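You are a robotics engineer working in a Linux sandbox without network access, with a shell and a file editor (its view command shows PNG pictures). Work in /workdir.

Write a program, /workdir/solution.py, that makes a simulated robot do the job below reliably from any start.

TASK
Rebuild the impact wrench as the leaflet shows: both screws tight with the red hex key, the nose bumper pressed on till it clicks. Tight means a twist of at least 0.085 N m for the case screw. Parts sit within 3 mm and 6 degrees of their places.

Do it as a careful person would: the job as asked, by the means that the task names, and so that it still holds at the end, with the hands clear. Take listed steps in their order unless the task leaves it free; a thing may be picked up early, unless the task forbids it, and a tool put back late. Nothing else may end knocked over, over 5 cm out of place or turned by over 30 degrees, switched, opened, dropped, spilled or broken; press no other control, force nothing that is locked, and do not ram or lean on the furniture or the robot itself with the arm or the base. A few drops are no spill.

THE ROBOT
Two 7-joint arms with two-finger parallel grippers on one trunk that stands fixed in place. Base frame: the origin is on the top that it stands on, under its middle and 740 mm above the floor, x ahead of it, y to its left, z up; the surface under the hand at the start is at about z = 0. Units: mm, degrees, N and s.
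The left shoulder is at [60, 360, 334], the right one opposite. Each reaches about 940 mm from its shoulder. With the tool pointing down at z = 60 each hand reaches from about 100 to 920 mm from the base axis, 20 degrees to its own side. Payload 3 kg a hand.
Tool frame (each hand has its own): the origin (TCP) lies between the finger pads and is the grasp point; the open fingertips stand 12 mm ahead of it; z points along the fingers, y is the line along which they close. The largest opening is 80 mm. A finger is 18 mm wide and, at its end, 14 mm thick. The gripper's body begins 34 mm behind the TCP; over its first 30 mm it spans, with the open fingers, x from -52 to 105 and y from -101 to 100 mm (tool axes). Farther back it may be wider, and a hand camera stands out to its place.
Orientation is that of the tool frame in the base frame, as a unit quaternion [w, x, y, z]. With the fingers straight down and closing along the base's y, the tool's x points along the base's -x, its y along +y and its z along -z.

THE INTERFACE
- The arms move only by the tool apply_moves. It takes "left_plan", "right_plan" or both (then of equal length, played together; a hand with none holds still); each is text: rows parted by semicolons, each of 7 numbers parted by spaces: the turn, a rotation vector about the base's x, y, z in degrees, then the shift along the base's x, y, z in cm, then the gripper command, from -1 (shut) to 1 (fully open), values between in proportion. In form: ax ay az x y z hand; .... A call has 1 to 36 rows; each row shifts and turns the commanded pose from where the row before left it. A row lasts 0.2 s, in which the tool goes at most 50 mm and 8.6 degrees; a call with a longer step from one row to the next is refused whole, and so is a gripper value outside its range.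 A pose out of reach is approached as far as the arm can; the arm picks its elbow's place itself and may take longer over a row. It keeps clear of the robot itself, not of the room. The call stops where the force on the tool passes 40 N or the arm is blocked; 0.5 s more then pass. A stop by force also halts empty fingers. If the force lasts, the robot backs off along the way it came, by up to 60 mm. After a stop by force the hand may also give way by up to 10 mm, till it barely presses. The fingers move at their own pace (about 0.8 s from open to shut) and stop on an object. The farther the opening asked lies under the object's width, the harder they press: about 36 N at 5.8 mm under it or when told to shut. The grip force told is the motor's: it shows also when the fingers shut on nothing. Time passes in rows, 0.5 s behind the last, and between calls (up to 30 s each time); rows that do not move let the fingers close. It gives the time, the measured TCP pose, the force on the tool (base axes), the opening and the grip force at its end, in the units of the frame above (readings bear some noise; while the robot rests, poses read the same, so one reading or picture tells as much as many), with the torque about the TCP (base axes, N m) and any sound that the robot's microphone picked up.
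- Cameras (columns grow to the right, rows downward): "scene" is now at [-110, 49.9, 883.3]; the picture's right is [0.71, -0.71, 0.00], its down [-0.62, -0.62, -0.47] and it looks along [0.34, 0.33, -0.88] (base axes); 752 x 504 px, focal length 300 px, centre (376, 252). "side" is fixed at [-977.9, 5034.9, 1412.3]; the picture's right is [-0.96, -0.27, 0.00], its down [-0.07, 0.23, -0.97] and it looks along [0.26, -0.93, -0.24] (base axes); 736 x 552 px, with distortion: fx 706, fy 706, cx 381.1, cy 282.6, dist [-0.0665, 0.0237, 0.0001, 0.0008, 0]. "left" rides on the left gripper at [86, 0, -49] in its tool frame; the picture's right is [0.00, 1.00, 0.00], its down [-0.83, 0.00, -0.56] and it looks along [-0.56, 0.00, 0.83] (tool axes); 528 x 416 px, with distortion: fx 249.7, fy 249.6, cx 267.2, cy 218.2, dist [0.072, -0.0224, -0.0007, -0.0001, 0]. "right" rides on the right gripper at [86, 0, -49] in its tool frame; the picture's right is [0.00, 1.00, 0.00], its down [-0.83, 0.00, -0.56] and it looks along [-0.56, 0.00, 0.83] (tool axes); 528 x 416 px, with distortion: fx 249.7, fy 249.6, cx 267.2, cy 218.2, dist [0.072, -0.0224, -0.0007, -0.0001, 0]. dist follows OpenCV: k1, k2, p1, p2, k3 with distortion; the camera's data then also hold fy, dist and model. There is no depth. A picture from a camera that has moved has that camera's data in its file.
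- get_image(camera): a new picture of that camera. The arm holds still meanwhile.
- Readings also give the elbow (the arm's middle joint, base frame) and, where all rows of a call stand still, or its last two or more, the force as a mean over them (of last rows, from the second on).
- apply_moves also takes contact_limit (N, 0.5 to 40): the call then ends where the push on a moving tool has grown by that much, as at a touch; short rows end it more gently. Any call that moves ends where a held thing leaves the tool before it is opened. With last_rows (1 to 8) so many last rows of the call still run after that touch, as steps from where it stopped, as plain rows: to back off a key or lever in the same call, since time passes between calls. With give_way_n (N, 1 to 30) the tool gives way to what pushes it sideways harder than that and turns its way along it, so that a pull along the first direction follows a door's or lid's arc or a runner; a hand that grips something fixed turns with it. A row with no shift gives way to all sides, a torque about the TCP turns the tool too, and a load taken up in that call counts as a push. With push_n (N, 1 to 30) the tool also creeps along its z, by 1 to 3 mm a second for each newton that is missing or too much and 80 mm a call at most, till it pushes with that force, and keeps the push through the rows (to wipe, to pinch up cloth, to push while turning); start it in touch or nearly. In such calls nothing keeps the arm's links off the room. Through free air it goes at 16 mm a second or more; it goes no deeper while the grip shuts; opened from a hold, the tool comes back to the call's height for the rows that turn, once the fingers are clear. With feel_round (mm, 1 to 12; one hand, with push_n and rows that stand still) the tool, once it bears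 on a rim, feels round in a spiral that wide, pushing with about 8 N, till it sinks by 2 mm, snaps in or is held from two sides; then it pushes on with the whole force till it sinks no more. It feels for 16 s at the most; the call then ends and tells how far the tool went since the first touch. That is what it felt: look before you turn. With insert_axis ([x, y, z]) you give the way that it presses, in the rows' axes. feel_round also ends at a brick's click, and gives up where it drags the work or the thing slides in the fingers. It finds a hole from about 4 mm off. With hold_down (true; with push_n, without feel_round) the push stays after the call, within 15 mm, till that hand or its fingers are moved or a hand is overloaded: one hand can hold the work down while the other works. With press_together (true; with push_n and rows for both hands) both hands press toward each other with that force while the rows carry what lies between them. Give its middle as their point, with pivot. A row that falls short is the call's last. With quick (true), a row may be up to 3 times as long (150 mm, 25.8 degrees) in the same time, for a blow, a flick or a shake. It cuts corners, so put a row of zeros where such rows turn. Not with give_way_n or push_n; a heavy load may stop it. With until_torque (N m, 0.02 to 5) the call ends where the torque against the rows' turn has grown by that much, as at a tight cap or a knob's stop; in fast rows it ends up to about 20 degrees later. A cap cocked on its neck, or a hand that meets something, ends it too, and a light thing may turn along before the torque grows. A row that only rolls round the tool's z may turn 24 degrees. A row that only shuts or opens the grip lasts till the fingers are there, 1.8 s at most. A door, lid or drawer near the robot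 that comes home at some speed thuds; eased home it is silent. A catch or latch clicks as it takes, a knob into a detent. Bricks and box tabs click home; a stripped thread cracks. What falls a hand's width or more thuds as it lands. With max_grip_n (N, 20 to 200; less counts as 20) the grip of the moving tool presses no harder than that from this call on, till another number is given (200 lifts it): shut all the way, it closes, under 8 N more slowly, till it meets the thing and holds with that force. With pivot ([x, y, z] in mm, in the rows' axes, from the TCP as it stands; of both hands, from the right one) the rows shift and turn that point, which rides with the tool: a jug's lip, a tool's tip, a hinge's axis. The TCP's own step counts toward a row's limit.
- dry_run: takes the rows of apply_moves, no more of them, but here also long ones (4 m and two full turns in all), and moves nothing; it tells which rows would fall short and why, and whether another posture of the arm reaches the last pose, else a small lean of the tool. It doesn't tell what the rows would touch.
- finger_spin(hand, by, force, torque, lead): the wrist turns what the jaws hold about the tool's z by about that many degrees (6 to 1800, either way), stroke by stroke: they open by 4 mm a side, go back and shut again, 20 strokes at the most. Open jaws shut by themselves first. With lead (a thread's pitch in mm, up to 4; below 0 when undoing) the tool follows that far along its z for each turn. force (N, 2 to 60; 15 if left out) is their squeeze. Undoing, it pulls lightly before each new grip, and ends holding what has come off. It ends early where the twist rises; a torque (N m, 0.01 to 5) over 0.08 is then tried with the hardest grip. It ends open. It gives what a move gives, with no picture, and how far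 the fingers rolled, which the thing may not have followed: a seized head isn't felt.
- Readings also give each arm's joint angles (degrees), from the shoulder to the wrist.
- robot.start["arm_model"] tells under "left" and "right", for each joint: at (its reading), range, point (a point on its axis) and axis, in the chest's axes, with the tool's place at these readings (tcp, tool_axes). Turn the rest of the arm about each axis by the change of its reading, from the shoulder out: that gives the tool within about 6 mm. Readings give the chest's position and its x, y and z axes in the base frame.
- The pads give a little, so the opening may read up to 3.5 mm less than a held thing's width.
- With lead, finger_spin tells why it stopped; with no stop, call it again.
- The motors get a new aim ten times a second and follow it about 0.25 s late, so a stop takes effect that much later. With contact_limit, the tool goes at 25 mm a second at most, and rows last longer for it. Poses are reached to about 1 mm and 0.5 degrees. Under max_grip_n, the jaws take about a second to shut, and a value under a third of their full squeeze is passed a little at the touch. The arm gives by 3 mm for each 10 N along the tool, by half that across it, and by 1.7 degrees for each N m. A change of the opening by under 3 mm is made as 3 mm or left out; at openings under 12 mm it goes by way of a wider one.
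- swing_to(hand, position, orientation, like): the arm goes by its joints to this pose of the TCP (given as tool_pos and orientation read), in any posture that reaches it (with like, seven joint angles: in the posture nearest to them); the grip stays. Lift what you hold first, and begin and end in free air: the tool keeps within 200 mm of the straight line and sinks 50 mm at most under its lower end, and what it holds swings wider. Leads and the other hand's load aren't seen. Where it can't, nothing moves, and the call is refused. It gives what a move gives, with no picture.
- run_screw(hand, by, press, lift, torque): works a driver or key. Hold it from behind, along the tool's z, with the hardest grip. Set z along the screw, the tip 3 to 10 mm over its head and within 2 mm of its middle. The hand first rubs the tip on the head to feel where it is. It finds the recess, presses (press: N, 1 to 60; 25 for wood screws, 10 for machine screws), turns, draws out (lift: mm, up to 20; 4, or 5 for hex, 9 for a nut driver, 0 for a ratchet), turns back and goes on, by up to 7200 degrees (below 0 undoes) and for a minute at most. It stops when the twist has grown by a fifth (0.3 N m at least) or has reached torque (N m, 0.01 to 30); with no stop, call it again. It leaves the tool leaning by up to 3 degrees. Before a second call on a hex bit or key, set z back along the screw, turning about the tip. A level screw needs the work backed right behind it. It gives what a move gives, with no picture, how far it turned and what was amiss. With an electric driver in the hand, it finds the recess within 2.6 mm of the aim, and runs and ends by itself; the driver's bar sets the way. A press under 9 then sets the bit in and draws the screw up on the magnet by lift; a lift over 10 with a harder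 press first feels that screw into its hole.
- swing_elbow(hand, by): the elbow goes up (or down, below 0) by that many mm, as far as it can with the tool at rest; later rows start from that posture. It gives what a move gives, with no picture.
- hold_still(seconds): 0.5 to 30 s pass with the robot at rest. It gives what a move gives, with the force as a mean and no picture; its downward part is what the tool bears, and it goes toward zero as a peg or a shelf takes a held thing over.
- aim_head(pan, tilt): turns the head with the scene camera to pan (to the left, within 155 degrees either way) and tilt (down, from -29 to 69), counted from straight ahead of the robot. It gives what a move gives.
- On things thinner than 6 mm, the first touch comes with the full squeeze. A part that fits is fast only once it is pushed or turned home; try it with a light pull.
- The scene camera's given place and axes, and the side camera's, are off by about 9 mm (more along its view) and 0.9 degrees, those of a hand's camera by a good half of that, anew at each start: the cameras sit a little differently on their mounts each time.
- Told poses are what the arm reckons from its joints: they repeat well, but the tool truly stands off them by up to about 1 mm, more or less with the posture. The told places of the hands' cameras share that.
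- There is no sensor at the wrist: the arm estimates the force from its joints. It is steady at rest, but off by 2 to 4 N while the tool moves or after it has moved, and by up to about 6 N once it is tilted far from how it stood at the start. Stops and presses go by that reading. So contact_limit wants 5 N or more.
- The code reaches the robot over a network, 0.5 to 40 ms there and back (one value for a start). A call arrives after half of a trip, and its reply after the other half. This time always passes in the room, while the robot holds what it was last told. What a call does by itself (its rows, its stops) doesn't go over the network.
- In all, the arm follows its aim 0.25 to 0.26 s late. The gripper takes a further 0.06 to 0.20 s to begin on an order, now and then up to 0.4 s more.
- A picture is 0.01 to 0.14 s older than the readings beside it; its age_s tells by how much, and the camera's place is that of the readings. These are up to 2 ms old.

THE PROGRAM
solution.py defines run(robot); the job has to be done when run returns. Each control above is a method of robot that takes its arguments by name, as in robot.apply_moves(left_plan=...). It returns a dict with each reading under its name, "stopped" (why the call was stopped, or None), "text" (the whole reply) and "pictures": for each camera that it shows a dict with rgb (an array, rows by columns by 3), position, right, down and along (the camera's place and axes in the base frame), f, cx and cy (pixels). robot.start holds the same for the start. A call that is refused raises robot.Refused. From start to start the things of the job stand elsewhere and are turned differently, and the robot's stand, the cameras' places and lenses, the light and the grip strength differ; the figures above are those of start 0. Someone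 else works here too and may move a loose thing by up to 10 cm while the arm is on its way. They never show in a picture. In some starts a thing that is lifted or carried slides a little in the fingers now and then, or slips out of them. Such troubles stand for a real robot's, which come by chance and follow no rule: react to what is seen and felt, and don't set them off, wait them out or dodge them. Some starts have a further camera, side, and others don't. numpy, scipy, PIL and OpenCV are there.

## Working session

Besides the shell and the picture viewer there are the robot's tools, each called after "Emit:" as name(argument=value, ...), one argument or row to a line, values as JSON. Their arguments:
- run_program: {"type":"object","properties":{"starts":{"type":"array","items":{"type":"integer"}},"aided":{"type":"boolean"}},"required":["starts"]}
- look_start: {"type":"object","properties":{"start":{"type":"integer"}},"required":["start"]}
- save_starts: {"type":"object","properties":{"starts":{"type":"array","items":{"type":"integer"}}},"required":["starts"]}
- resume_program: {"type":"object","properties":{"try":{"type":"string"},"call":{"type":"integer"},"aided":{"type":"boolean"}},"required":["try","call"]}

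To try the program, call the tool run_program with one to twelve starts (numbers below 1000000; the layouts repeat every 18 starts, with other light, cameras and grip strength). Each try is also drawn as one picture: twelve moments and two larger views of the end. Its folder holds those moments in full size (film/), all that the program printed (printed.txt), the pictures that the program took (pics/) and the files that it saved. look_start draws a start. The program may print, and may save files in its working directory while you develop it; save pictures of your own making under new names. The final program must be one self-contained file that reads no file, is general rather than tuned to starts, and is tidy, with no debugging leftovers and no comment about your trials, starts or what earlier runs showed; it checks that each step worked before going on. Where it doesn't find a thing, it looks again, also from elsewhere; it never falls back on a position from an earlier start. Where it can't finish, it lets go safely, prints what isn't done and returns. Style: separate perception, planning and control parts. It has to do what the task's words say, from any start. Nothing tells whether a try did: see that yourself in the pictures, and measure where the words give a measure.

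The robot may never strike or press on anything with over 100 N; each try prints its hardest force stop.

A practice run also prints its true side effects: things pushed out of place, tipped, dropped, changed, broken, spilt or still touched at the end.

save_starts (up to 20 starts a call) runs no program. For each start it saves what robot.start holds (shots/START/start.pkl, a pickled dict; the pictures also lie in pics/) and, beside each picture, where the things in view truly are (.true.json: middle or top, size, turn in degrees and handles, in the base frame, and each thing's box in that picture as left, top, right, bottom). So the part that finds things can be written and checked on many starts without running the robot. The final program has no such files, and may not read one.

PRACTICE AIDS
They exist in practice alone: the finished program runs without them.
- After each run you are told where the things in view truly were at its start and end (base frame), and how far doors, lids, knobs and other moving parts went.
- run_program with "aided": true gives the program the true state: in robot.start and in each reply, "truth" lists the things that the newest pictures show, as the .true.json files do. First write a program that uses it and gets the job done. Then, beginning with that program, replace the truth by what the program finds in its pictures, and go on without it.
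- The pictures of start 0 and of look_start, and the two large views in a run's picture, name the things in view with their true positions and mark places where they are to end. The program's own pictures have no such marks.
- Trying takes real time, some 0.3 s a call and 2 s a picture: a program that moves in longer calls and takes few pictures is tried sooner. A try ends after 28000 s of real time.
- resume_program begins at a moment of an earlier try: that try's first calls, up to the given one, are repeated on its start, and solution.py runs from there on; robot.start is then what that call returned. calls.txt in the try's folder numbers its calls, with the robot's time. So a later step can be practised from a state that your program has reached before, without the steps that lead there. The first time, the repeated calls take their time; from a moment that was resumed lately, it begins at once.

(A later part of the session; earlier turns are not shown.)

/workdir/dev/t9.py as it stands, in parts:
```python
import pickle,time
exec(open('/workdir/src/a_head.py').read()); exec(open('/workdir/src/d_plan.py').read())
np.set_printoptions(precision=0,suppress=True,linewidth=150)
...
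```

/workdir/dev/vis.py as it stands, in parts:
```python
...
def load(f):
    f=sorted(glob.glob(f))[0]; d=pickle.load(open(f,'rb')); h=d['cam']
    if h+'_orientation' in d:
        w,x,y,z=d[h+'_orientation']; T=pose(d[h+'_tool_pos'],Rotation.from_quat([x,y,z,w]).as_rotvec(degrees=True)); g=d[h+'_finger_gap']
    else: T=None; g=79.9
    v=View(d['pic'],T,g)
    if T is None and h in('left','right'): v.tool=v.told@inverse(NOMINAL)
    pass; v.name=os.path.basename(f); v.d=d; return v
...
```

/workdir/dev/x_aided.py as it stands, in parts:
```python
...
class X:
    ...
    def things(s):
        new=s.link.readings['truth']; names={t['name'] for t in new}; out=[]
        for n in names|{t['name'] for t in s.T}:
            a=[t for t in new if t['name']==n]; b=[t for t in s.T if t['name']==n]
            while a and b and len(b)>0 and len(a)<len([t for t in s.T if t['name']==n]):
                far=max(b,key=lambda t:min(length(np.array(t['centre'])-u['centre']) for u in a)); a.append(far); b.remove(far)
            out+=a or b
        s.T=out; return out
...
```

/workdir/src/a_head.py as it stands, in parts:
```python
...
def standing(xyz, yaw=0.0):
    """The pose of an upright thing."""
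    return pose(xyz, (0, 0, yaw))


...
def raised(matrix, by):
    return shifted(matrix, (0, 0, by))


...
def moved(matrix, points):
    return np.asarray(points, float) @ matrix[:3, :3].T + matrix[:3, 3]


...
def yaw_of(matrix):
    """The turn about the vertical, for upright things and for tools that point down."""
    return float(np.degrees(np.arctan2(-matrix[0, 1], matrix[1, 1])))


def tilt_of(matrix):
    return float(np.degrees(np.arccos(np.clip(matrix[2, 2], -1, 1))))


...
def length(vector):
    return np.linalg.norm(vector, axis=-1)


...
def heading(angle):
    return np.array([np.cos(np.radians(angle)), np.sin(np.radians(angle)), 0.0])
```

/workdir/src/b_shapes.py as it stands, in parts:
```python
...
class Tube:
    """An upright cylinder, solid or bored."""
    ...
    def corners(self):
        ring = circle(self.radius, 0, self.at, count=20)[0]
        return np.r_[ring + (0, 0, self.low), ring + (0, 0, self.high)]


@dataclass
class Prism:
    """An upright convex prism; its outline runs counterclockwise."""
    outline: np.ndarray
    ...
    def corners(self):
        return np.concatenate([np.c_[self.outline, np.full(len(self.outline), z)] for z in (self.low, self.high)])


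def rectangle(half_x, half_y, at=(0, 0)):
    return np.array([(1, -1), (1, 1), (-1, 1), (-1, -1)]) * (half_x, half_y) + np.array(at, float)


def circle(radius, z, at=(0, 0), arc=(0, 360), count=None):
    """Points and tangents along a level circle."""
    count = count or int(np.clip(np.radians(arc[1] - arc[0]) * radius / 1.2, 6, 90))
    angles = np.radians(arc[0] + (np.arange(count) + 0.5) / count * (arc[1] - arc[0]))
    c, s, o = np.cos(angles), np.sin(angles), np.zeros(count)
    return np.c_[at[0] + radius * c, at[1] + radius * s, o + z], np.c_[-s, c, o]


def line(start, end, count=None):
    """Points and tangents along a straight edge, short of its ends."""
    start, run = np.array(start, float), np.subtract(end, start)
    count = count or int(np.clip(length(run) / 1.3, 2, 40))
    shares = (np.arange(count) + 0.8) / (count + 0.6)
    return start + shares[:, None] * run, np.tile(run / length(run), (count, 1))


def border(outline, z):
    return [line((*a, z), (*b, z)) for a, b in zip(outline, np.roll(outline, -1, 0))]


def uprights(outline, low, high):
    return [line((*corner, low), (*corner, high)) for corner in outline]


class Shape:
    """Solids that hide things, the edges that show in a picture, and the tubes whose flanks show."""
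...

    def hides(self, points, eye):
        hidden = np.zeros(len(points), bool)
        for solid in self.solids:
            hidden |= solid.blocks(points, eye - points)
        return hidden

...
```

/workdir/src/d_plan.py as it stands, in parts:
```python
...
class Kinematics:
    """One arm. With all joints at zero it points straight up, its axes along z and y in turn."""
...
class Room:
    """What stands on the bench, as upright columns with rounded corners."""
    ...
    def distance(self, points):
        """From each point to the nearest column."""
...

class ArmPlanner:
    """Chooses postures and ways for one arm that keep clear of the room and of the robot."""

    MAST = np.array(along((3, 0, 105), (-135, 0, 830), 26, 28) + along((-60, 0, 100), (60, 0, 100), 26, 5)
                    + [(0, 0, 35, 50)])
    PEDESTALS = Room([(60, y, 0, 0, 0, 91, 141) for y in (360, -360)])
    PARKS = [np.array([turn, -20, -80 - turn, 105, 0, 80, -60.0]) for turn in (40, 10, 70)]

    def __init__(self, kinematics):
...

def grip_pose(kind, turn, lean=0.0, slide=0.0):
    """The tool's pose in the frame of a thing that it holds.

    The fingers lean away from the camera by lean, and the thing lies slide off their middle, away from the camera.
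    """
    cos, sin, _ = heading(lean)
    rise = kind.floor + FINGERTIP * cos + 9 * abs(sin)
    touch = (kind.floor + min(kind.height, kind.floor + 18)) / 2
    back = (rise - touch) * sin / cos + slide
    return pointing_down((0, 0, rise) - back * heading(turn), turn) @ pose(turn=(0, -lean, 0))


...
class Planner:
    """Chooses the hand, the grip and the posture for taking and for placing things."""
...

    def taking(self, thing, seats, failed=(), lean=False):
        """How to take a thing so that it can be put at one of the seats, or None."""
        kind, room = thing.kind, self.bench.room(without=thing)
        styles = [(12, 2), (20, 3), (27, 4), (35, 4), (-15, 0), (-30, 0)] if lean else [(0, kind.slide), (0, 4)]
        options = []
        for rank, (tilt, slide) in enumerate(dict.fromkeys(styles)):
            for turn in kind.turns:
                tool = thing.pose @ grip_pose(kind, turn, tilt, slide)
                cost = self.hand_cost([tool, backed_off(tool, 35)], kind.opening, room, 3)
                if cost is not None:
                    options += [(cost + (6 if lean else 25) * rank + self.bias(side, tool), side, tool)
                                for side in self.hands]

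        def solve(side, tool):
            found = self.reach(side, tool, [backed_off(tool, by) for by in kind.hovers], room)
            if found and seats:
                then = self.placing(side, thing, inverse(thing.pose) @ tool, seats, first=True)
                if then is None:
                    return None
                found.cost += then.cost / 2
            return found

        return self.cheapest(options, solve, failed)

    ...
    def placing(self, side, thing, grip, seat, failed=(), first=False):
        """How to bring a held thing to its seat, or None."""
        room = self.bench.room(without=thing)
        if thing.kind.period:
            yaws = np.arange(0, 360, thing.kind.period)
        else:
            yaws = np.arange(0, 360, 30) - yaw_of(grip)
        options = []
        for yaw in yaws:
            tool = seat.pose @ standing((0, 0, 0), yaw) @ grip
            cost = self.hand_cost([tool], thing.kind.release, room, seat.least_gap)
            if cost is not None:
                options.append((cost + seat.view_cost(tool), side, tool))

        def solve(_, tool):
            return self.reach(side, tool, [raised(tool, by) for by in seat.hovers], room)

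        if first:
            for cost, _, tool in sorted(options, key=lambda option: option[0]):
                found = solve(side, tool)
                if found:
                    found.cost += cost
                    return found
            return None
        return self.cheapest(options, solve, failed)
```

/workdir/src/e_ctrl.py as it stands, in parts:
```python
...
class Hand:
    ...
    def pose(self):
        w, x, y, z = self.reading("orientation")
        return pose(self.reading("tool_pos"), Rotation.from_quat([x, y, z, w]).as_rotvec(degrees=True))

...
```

View /workdir/m1.png

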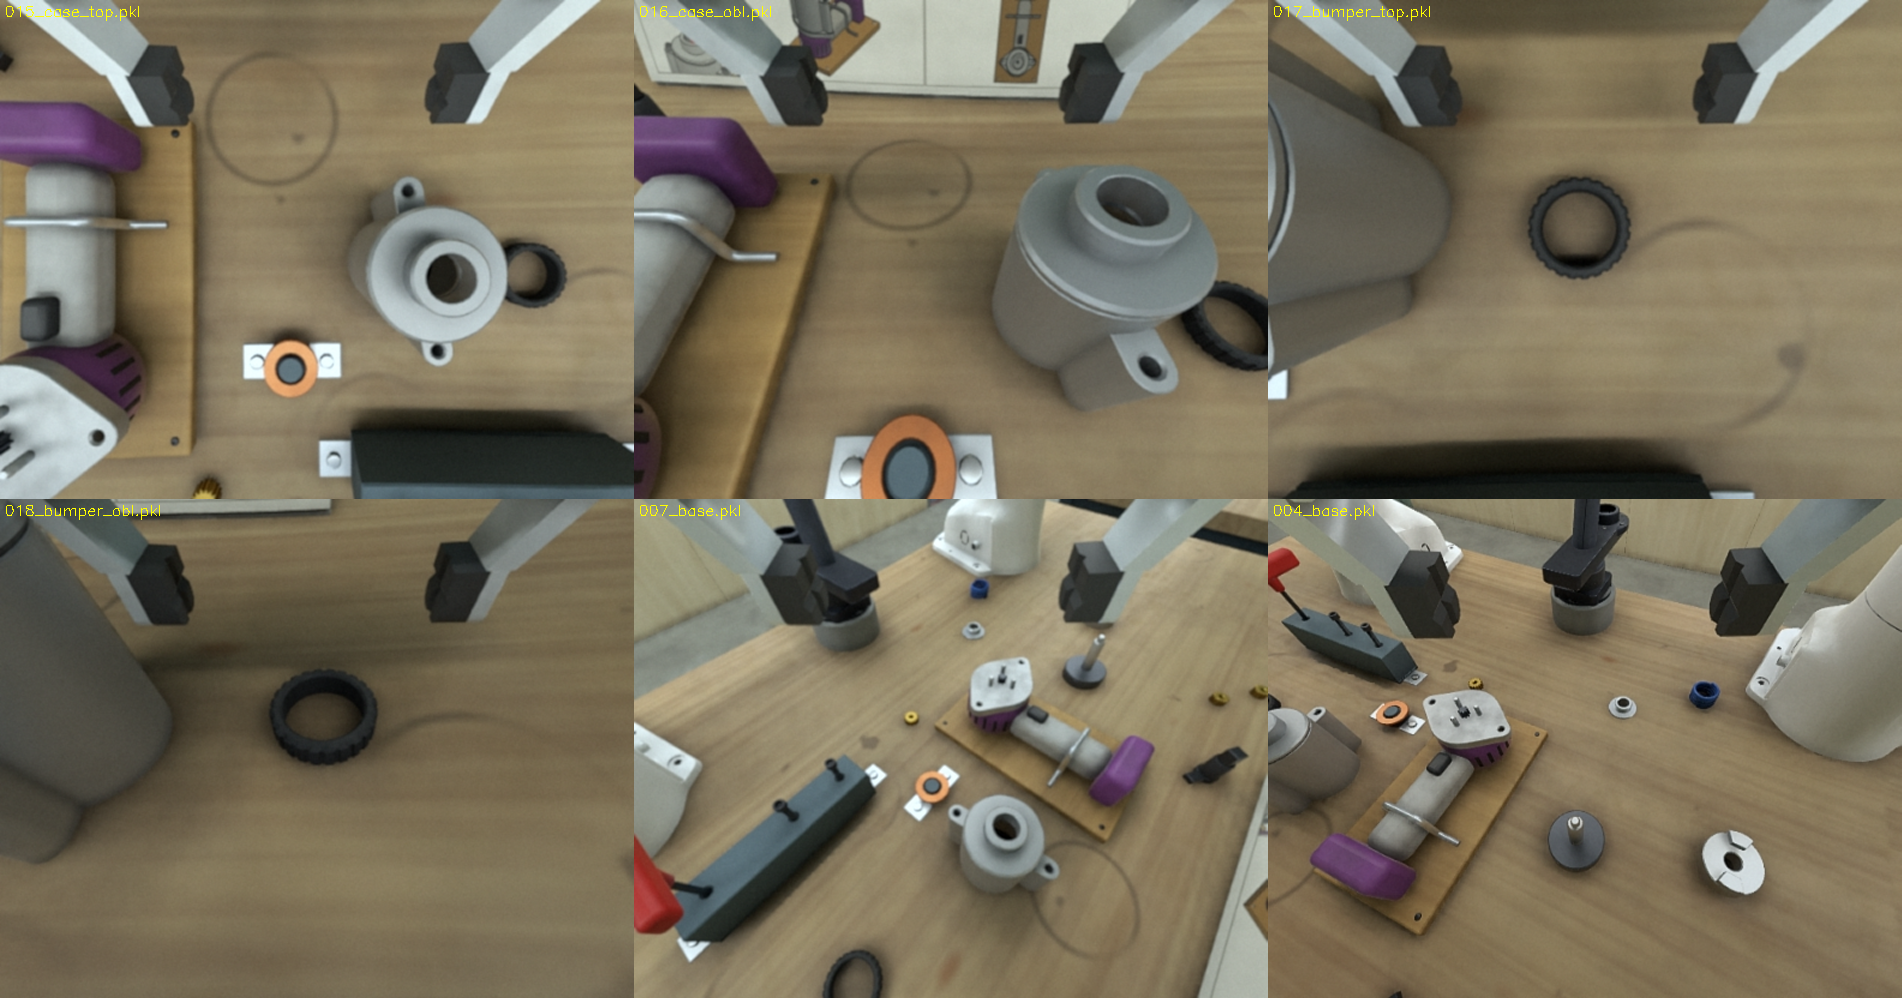

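```bash
cd /workdir && cat > src/b_parts.py <<'EOF'

def turned(*tubes, rims=(), flanks=()):
    """A shape made of tubes, with level circles (radius, z) as its edges."""
    return Shape(tubes, [circle(radius, z) for radius, z in rims], [tubes[index] for index in flanks])


def hammer_shape():
    body = Tube(25.8, 0, 20, 7.4)
    solids, edges = [body], [circle(25.6, 19.6), circle(7.4, 19.4), circle(25.8, 0.3)]
    for side in (0, 180):
        lug = np.array([14 * heading(side - 23.5)] + [25.3 * heading(side + a) for a in np.linspace(-23.5, 23.5, 5)]
                       + [14 * heading(side + 23.5)])[:, :2]
        solids.append(Prism(lug, 20, 27))
        edges += border(lug, 26.9)
    return Shape(solids, edges, [body])


def anvil_shape():
    wings, square = rectangle(5.5, 23.6), rectangle(6.3, 6.3)
    collar, shaft = Tube(11, 0, 7.3), Tube(9.25, 7.3, 35.3)
    edges = border(wings, 7.3) + border(wings, 0.2) + border(square, 48.2) + uprights(square, 35.3, 48)
    return Shape([Prism(wings, 0, 7.3), Prism(square, 35.3, 49), collar, shaft],
                 edges + [circle(11, 0.2), circle(9.25, 35.3)], [shaft])


def case_shape():
    body, nose = Tube(31, 0, 79), Tube(16, 79, 91, 10)
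    solids, edges = [body, nose], [circle(31, 78.5), circle(16, 90.6), circle(10, 90.4)]
    for side in (1, -1):
        at = (41 * side, 0)
        solids += [Tube(7.5, 0, 57, at=at), Prism(rectangle(6, 7.5, (35 * side, 0)), 0, 57)]
        edges += [circle(7.5, 56.7, at, (-90 * side, 180 - 90 * side)), circle(3.4, 56.6, at)]
        edges += [line((31 * side, y, 56.7), (41 * side, y, 56.7)) for y in (7.5, -7.5)]
    return Shape(solids, edges, [body])


def key_shape():
    handle, shank = rectangle(39, 7.5), Tube(2.7, 0, 101)
    return Shape([Prism(handle, 101, 116), shank], border(handle, 114), [shank])


def plate_shape():
    """The motor's plate with its three pins and two screw holes; its top is at z = 0."""
    middle, ear = 33.8, 8.8
    spread = np.degrees(np.arccos((middle - ear) / HOLE_RADIUS))
    pins = [Tube(2.4, 0, 12, at=PIN_RADIUS * heading(angle)[:2]) for angle in PIN_BEARINGS]
    solids, edges = [Tube(5.2, 0, 10), Tube(middle, -8, 0)] + pins, []
    for side in (90, 270):
        hole = HOLE_RADIUS * heading(side)
        solids.append(Tube(ear, -8, 0, 3.7, hole[:2]))
        edges += [circle(middle, -0.2, arc=(side + spread, side + 180 - spread)), circle(3.75, 0, hole[:2]),
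                  circle(ear, -0.2, hole[:2], (side - spread, side + spread))]
        edges += [line(middle * heading(angle) - (0, 0, 0.2), hole + ear * heading(angle) - (0, 0, 0.2))
                  for angle in (side - spread, side + spread)]
    return Shape(solids, edges)


PIN_RADIUS, PIN_BEARINGS, HOLE_RADIUS, PLATE_HEIGHT = 13.5, (0, 120, 240), 41.0, 70.0
PLATE = plate_shape()
JIG = Shape([Prism(rectangle(125, 60, (85, 0)), -70, -57), Tube(32, -58, -8), Prism(rectangle(65, 21, (90, 0)), -58, -18),
             Prism(rectangle(14, 9, (55, 0)), -58, -8), Prism(rectangle(22, 38, (172, 0)), -58, -8),
             Prism(rectangle(3, 48, (120, 0)), -58, -14)], [])
RACK = Shape([Prism(rectangle(16, 85, (0, 62)), 0, 45)], [])


@dataclass(eq=False)
class Kind:
    """A kind of loose part. Its frame is at the middle of its foot."""
    name: str
    shape: Shape
    width: float            # across the place where it is gripped
    floor: float            # how far above its foot the fingertips stay
    period: float = 0       # the turn after which it looks the same; 0 if it is round
    level: float = 0        # the height of its foot where it waits
    turns: tuple = tuple(range(0, 360, 20))
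    slide: float = 0

    def __post_init__(self):
        self.height = self.shape.corners[:, 2].max()
        self.reach = length(self.shape.corners[:, :2]).max()
        self.opening, self.release = self.width + 16, self.width + 8
        self.close_look = max(40, self.height + 12 - self.floor)
        self.hovers = (max(120 - self.floor - self.level, self.close_look + 25), self.close_look + 25, self.close_look)


GEAR = Kind("planet gear", turned(Tube(8.4, 0, 10, 2.7), rims=[(2.7, 9.6), (7.3, 10)]), 16.3, 1.5)
SPINDLE = Kind("ring gear spindle", turned(Tube(27, 0, 16.5), Tube(7, 16.5, 61), Tube(4, 61, 68), flanks=[1],
                                           rims=[(26.9, 16), (26.9, 0.2), (7, 60.5), (2.9, 68)]), 13.9, 36)
SEAT = Kind("spring seat", turned(Tube(18, 0, 3.2), Tube(10.7, 3.2, 12.5, 7.3),
                                  rims=[(17.9, 3), (10.3, 12.3), (7.35, 12)]), 21.4, 6.5)
SPRING = Kind("hammer spring", turned(Tube(16.5, 0, 22, 12.5), rims=[(16.5, 20), (12.5, 20), (16.5, 1.5)]), 33, 8)
HAMMER = Kind("striking hammer", hammer_shape(), 52, 3, 180)
ANVIL = Kind("square drive anvil", anvil_shape(), 18.4, 14, 180)
WASHER = Kind("thrust washer", turned(Tube(18, 0, 3, 10), rims=[(18, 2.8), (10, 2.8)]), 36, -2, level=12)
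CASE = Kind("hammer case", case_shape(), 32, 80.5, 180)
SCREW = Kind("case screw", turned(Tube(5, 66, 72), Tube(3, 0, 66), rims=[(5, 71.6), (5, 66.2)], flanks=[0, 1]),
             10, 63, level=4, slide=3)
KEY = Kind("red hex key", key_shape(), 15, 98, 180, level=4, turns=(0, 180))
BUMPER = Kind("nose bumper", turned(Tube(21.5, 0, 12.5, 16.3), rims=[(21.3, 12), (16.3, 12.2), (21.3, 0.5)]), 43, 1.5)

EOF
python3 - <<'EOF'
s=open('/workdir/src/b_shapes.py').read()
s=s.replace('''        return np.r_[ring + (0, 0, self.low), ring + (0, 0, self.high)]
''','''        return np.r_[ring + (0, 0, self.low), ring + (0, 0, self.high)]

    def column(self, where):
        x, y, top = moved(where, (*self.at, self.high))
        return x, y, 0, 0, 0, self.radius, top
''')
s=s.replace('''for z in (self.low, self.high)])
''','''for z in (self.low, self.high)])

    def column(self, where):
        low, high = self.outline.min(0), self.outline.max(0)
        x, y, top = moved(where, (*(low + high) / 2, self.high))
        return x, y, yaw_of(where), *(high - low) / 2, 0, top
''')
s=s.replace('''    def hides(self, points, eye):''','''    def columns(self, where):
        """Upright columns that cover the shape at this pose."""
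        if tilt_of(where) < 10:
            return [solid.column(where) for solid in self.solids]
        corners = moved(where, self.corners)
        middle = corners[:, :2].mean(0)
        return [(*middle, 0, 0, 0, length(corners[:, :2] - middle).max(), corners[:, 2].max())]

    def hides(self, points, eye):''')
open('/workdir/src/b_shapes.py','w').write(s)
s=open('/workdir/src/d_plan.py').read()
s=s.replace('''class ArmPlanner:''','''@dataclass(eq=False)
class Thing:
    kind: Kind
    pose: np.ndarray
    fitted: bool = False


class Bench:
    """What is known of the places of things. Till they are known, the whole bench counts as taken."""

    def __init__(self):
        self.plate = self.rack = self.leaflet = None
        self.things = []

    def loose(self, kind=None):
        return [thing for thing in self.things if not thing.fitted and kind in (None, thing.kind)]

    def room(self, without=None, cover=0.0):
        """The obstacles. Loose things may get moved, so a way through the air passes over a cover of that height."""
        columns = [(350, 50, 0, 300, 600, 0, cover)] if cover else []
        if self.leaflet is None:
            columns += [(720 + 8.5 * step, 50, 0, 220 - 8.5 * step, 650, 0, 33 * (step + 1)) for step in range(8)]
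        else:
            for step in range(8):
                x, y, _ = moved(self.leaflet, (96.5 + 8.5 * step, 0, 0))
                columns.append((x, y, yaw_of(self.leaflet), 96.5 - 8.5 * step, 210, 0, 33.2 * (step + 1)))
        if self.plate is not None:
            columns += PLATE.columns(self.plate) + JIG.columns(self.plate)
        if self.rack is not None:
            columns += RACK.columns(self.rack)
        for thing in self.things:
            if thing is not without:
                columns += thing.kind.shape.columns(thing.pose)
        return Room(columns)


@dataclass
class Seat:
    """Where a thing belongs. It meets the work when its foot is entry above there, and clears all at top."""
    pose: np.ndarray
    entry: float
    top: float
    least_gap: float = 0.5

    @property
    def hovers(self):
        return self.top + 22, self.top + 10

    def view_cost(self, tool):
        return 0.0


class ArmPlanner:''')
s=s.replace('''def grip_pose(''','''OTHER = {"left": "right", "right": "left"}


def grip_pose(''').replace("def taking(self, thing, seats,","def taking(self, thing, seat,").replace("one of the seats","its seat").replace("if found and seats:","if found and seat:").replace("@ tool, seats, first","@ tool, seat, first")
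open('/workdir/src/d_plan.py','w').write(s)
EOF
cat > dev/t10.py <<'EOF'
import pickle,time,json,glob,sys
for f in ('a_head','b_shapes','b_parts','d_plan'): exec(open('/workdir/src/%s.py'%f).read())
np.set_printoptions(precision=0,suppress=True,linewidth=150)
KINDS={k.name:k for k in (GEAR,SPINDLE,SEAT,SPRING,HAMMER,ANVIL,WASHER,CASE,SCREW,KEY,BUMPER)}
def truth(s):
    al={}
    for f in glob.glob(f'/workdir/shots/{s}/pics/*.true.json'):
        for t in json.load(open(f))['things']: al[(t['name'],tuple(t['centre']))]=t
    return list(al.values())
class H:
    def __init__(s,d,h): s.kinematics=Kinematics(d['arm_model'][h],d['chest position']); s.planner=ArmPlanner(s.kinematics); s.joints=ArmPlanner.PARKS[0]
def bench_of(T):
    b=Bench()
    for t in T:
        if t['name']=='leaflet': b.leaflet=standing((*t['centre'][:2],0),t['yaw']+90)@pose((-96.5,0,0))
        elif t['name'] in KINDS: b.things.append(Thing(KINDS[t['name']],standing((*t['centre'][:2],t['foot_top_z'][0]),t['yaw'])))
    f=[(t.pose[1,3]+{WASHER:125,KEY:310}[t.kind]) for t in b.things if t.kind in (WASHER,KEY)][0]
    b.plate=pose((285,f,70)); b.rack=pose((225,f-310,0)); return b
if __name__=='__main__':
  for s in map(int,sys.argv[1:]):
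    d=pickle.load(open('/workdir/shots/%d/start.pkl'%s,'rb')); b=bench_of(truth(s)); P=Planner({h:H(d,h) for h in OTHER},b); C=b.plate
    seats=[(GEAR,Seat(C@standing(13.5*heading(a),a),12,12)) for a in (0,120,240)]+[(SPINDLE,Seat(C,12,12)),(SEAT,Seat(raised(C,16.7),51,51)),(SPRING,Seat(raised(C,20),48,48)),(HAMMER,Seat(C@standing((0,0,41),90),27,27)),(ANVIL,Seat(C@standing((0,0,61),90),8,8)),(WASHER,Seat(raised(C,70.5),40,40)),(CASE,Seat(C@standing((0,0,0),90),110,110)),(SCREW,Seat(C@pose((0,41,0)),57,110)),(SCREW,Seat(C@pose((0,-41,0)),57,110)),(KEY,None),(BUMPER,Seat(raised(C,79),12,31))]
    o=[];t0=time.time()
    for k,seat in seats:
        if not b.loose(k): continue
        th=b.loose(k)[0]; r=P.taking(th,seat); lean=''
        if r is None: r=P.taking(th,None,lean=True); lean=' LEAN %.0f'%(180-tilt_of(r.tool)) if r else ''
        o.append('%s %s'%(k.name.split()[-1],'%s%.0f%s'%(r.side[0],r.cost,lean) if r else 'NONE %s'%th.pose[:2,3]))
        if seat: th.pose=seat.pose; th.fitted=True
    print(s,round(time.time()-t0),' | '.join(o),flush=True)
EOF
(python3 dev/t10.py 0 1 2 3 4 5 6 7 8 > /tmp/a & python3 dev/t10.py 9 10 11 12 13 14 15 16 17 > /tmp/b; wait); cat /tmp/a /tmp/b
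```

```text
0 12 gear l56 | spindle l19 | seat l81 | spring r43 | hammer r20 | anvil l77 LEAN 35 | washer r73 | case r26 | key l8 | bumper r34
1 28 gear r40 | gear r57 | gear l54 | spindle l10 | seat r34 | spring r35 | hammer l22 | anvil l25 | washer l62 | case l27 | key r105 | bumper l46
2 18 gear l33 | gear r55 | gear l33 | spindle r11 | seat r37 | spring r10 LEAN 12 | hammer r20 | anvil l63 | washer l72 LEAN 15 | case l25 | screw l28 | screw l48 | key l16 | bumper l38
3 21 gear l33 | gear l36 | gear r40 | spindle r11 | seat r39 | spring l66 | hammer r38 | anvil r26 | washer l60 | case l25 | key l16 | bumper l41
4 17 gear l35 | gear l88 | gear r37 | spindle r10 | seat l42 | spring r23 LEAN 20 | hammer r19 | anvil l50 | washer r44 | case r25 | screw l35 | screw l42 | key l7 | bumper r47
5 15 gear l49 LEAN 20 | gear l33 | gear l34 | spindle l10 | seat l36 | spring r36 | hammer r21 | anvil l26 | washer l99 | case r28 | screw l29 | screw l87 | key r105 | bumper l30 LEAN 20
6 31 gear l61 | gear r33 | gear r71 | spindle l36 LEAN 27 | seat r31 | spring r38 | hammer r20 | anvil r59 | washer l44 | case l46 | screw l28 | key l16 | bumper l35
7 25 gear l62 | gear r32 | gear r34 | spindle l18 | seat r55 | spring r51 | hammer r25 | anvil l25 | washer l47 | case l25 | screw l28 | screw l48 | key l16 | bumper l42
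8 32 gear r46 | gear NONE [495. 120.] | gear l36 | spindle r10 | seat l86 | spring r16 LEAN 12 | hammer r31 LEAN 12 | anvil r30 | washer r44 | case r29 | screw l35 | screw l42 | key l7 | bumper r34
9 21 gear l33 | spindle NONE [ 149. -251.] | seat r39 | spring r72 | hammer r20 | anvil r25 LEAN 27 | washer l62 | case l26 | screw l29 | screw l86 | key r105 | bumper r36
10 22 gear l47 | gear l66 | gear l56 | spindle r27 | seat l58 | spring l46 | hammer r21 | anvil r29 | washer l62 | case l26 | screw l29 | screw l86 | key r105 | bumper r35
11 18 gear r54 | gear l67 | gear l50 | spindle l84 | seat l90 | spring l43 | hammer r46 | anvil r34 | washer r39 | case r26 | screw r30 | screw r29 | bumper r68
12 17 gear NONE [371. -75.] | gear r60 | gear l32 | spindle l18 | seat r31 | spring r41 | hammer r20 | anvil r26 | washer l44 | case l25 | screw l28 | screw l48 | key l16 | bumper r76
13 17 gear r47 | gear l39 | gear l33 | spindle l10 | seat r51 | spring r35 | hammer r20 | anvil r27 | washer l62 | case r28 | screw l29 | screw l86 | key r105 | bumper l92
14 14 gear r33 | gear l40 | gear l70 | spindle l10 | seat r15 LEAN 12 | spring l27 | hammer r19 | anvil r34 | washer r54 | case l30 | key l7 | bumper r38
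15 22 gear r35 | gear NONE [527. -54.] | gear r38 | spindle l19 | seat l31 | spring r29 | hammer l18 | anvil l26 | washer l99 | case l30 | screw l29 | key r105 | bumper l51
16 28 gear r35 | gear r62 | spindle l10 | seat l42 LEAN 27 | spring r31 | hammer l22 | anvil r28 | washer l62 | case r29 | key r105 | bumper l34
17 30 gear r41 | gear r65 | gear l33 | spindle l10 | seat r52 | spring r29 | hammer r23 | anvil r27 | washer l80 | case r28 | key r105 | bumper l58
```

```bash
cd /workdir && cat > dev/t11.py <<'EOF'
__name__='x'; exec(open('/workdir/dev/t10.py').read())
ims=[]
for s in (8,9,12,15,2,5):
    b=bench_of(truth(s)); R=b.room(); X,Y=np.meshgrid(np.arange(700,0,-2.),np.arange(600,-480,-2.),indexing='ij'); im=np.zeros(X.shape)
    for z in (1,15,30,46,60,80,100,130): im+=(R.distance(np.stack([X,Y,X*0+z],-1))<0)|(ArmPlanner.PEDESTALS.distance(np.stack([X,Y,X*0+z],-1))<0)
    im=cv2.applyColorMap((im*30).astype(np.uint8),cv2.COLORMAP_JET); cv2.putText(im,str(s),(5,20),0,.7,(255,255,255)); ims.append(im)
    print(s,[(t.kind.name.split()[-1],t.pose[:2,3]) for t in b.things if t.kind in (GEAR,CASE,SPINDLE,ANVIL)],b.leaflet[:2,3],yaw_of(b.leaflet))
cv2.imwrite('m.png',np.vstack([np.hstack(ims[:3]),np.hstack(ims[3:])]))
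EOF
python3 dev/t11.py
```

```text
8 [('gear', array([176.,  58.])), ('gear', array([495., 120.])), ('gear', array([476., 302.])), ('spindle', array([186., 225.])), ('anvil', array([185., 137.])), ('case', array([ 408., -295.]))] [557.  -9.] -8.0
9 [('gear', array([491.,  53.])), ('spindle', array([ 149., -251.])), ('anvil', array([158., 281.])), ('case', array([ 166., -116.]))] [567. -73.] -5.0
12 [('gear', array([371., -75.])), ('gear', array([ 350., -134.])), ('gear', array([375., 148.])), ('spindle', array([198., -78.])), ('anvil', array([214.,  97.])), ('case', array([ 468., -111.]))] [561.   1.] -5.0
15 [('gear', array([164., 170.])), ('gear', array([527., -54.])), ('gear', array([286., 190.])), ('spindle', array([ 193., -236.])), ('anvil', array([447.,  50.])), ('case', array([ 155., -111.]))] [ 564. -168.] -0.0
2 [('gear', array([488., 207.])), ('gear', array([204., -68.])), ('gear', array([524., 251.])), ('spindle', array([336., 144.])), ('anvil', array([506.,  84.])), ('case', array([ 379., -139.]))] [552. -84.] -1.0
5 [('gear', array([ 347., -264.])), ('gear', array([230.,  17.])), ('gear', array([322.,  64.])), ('spindle', array([387.,  24.])), ('anvil', array([411.,  97.])), ('case', array([ 419., -265.]))] [ 561. -149.] -6.000000000000001
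```

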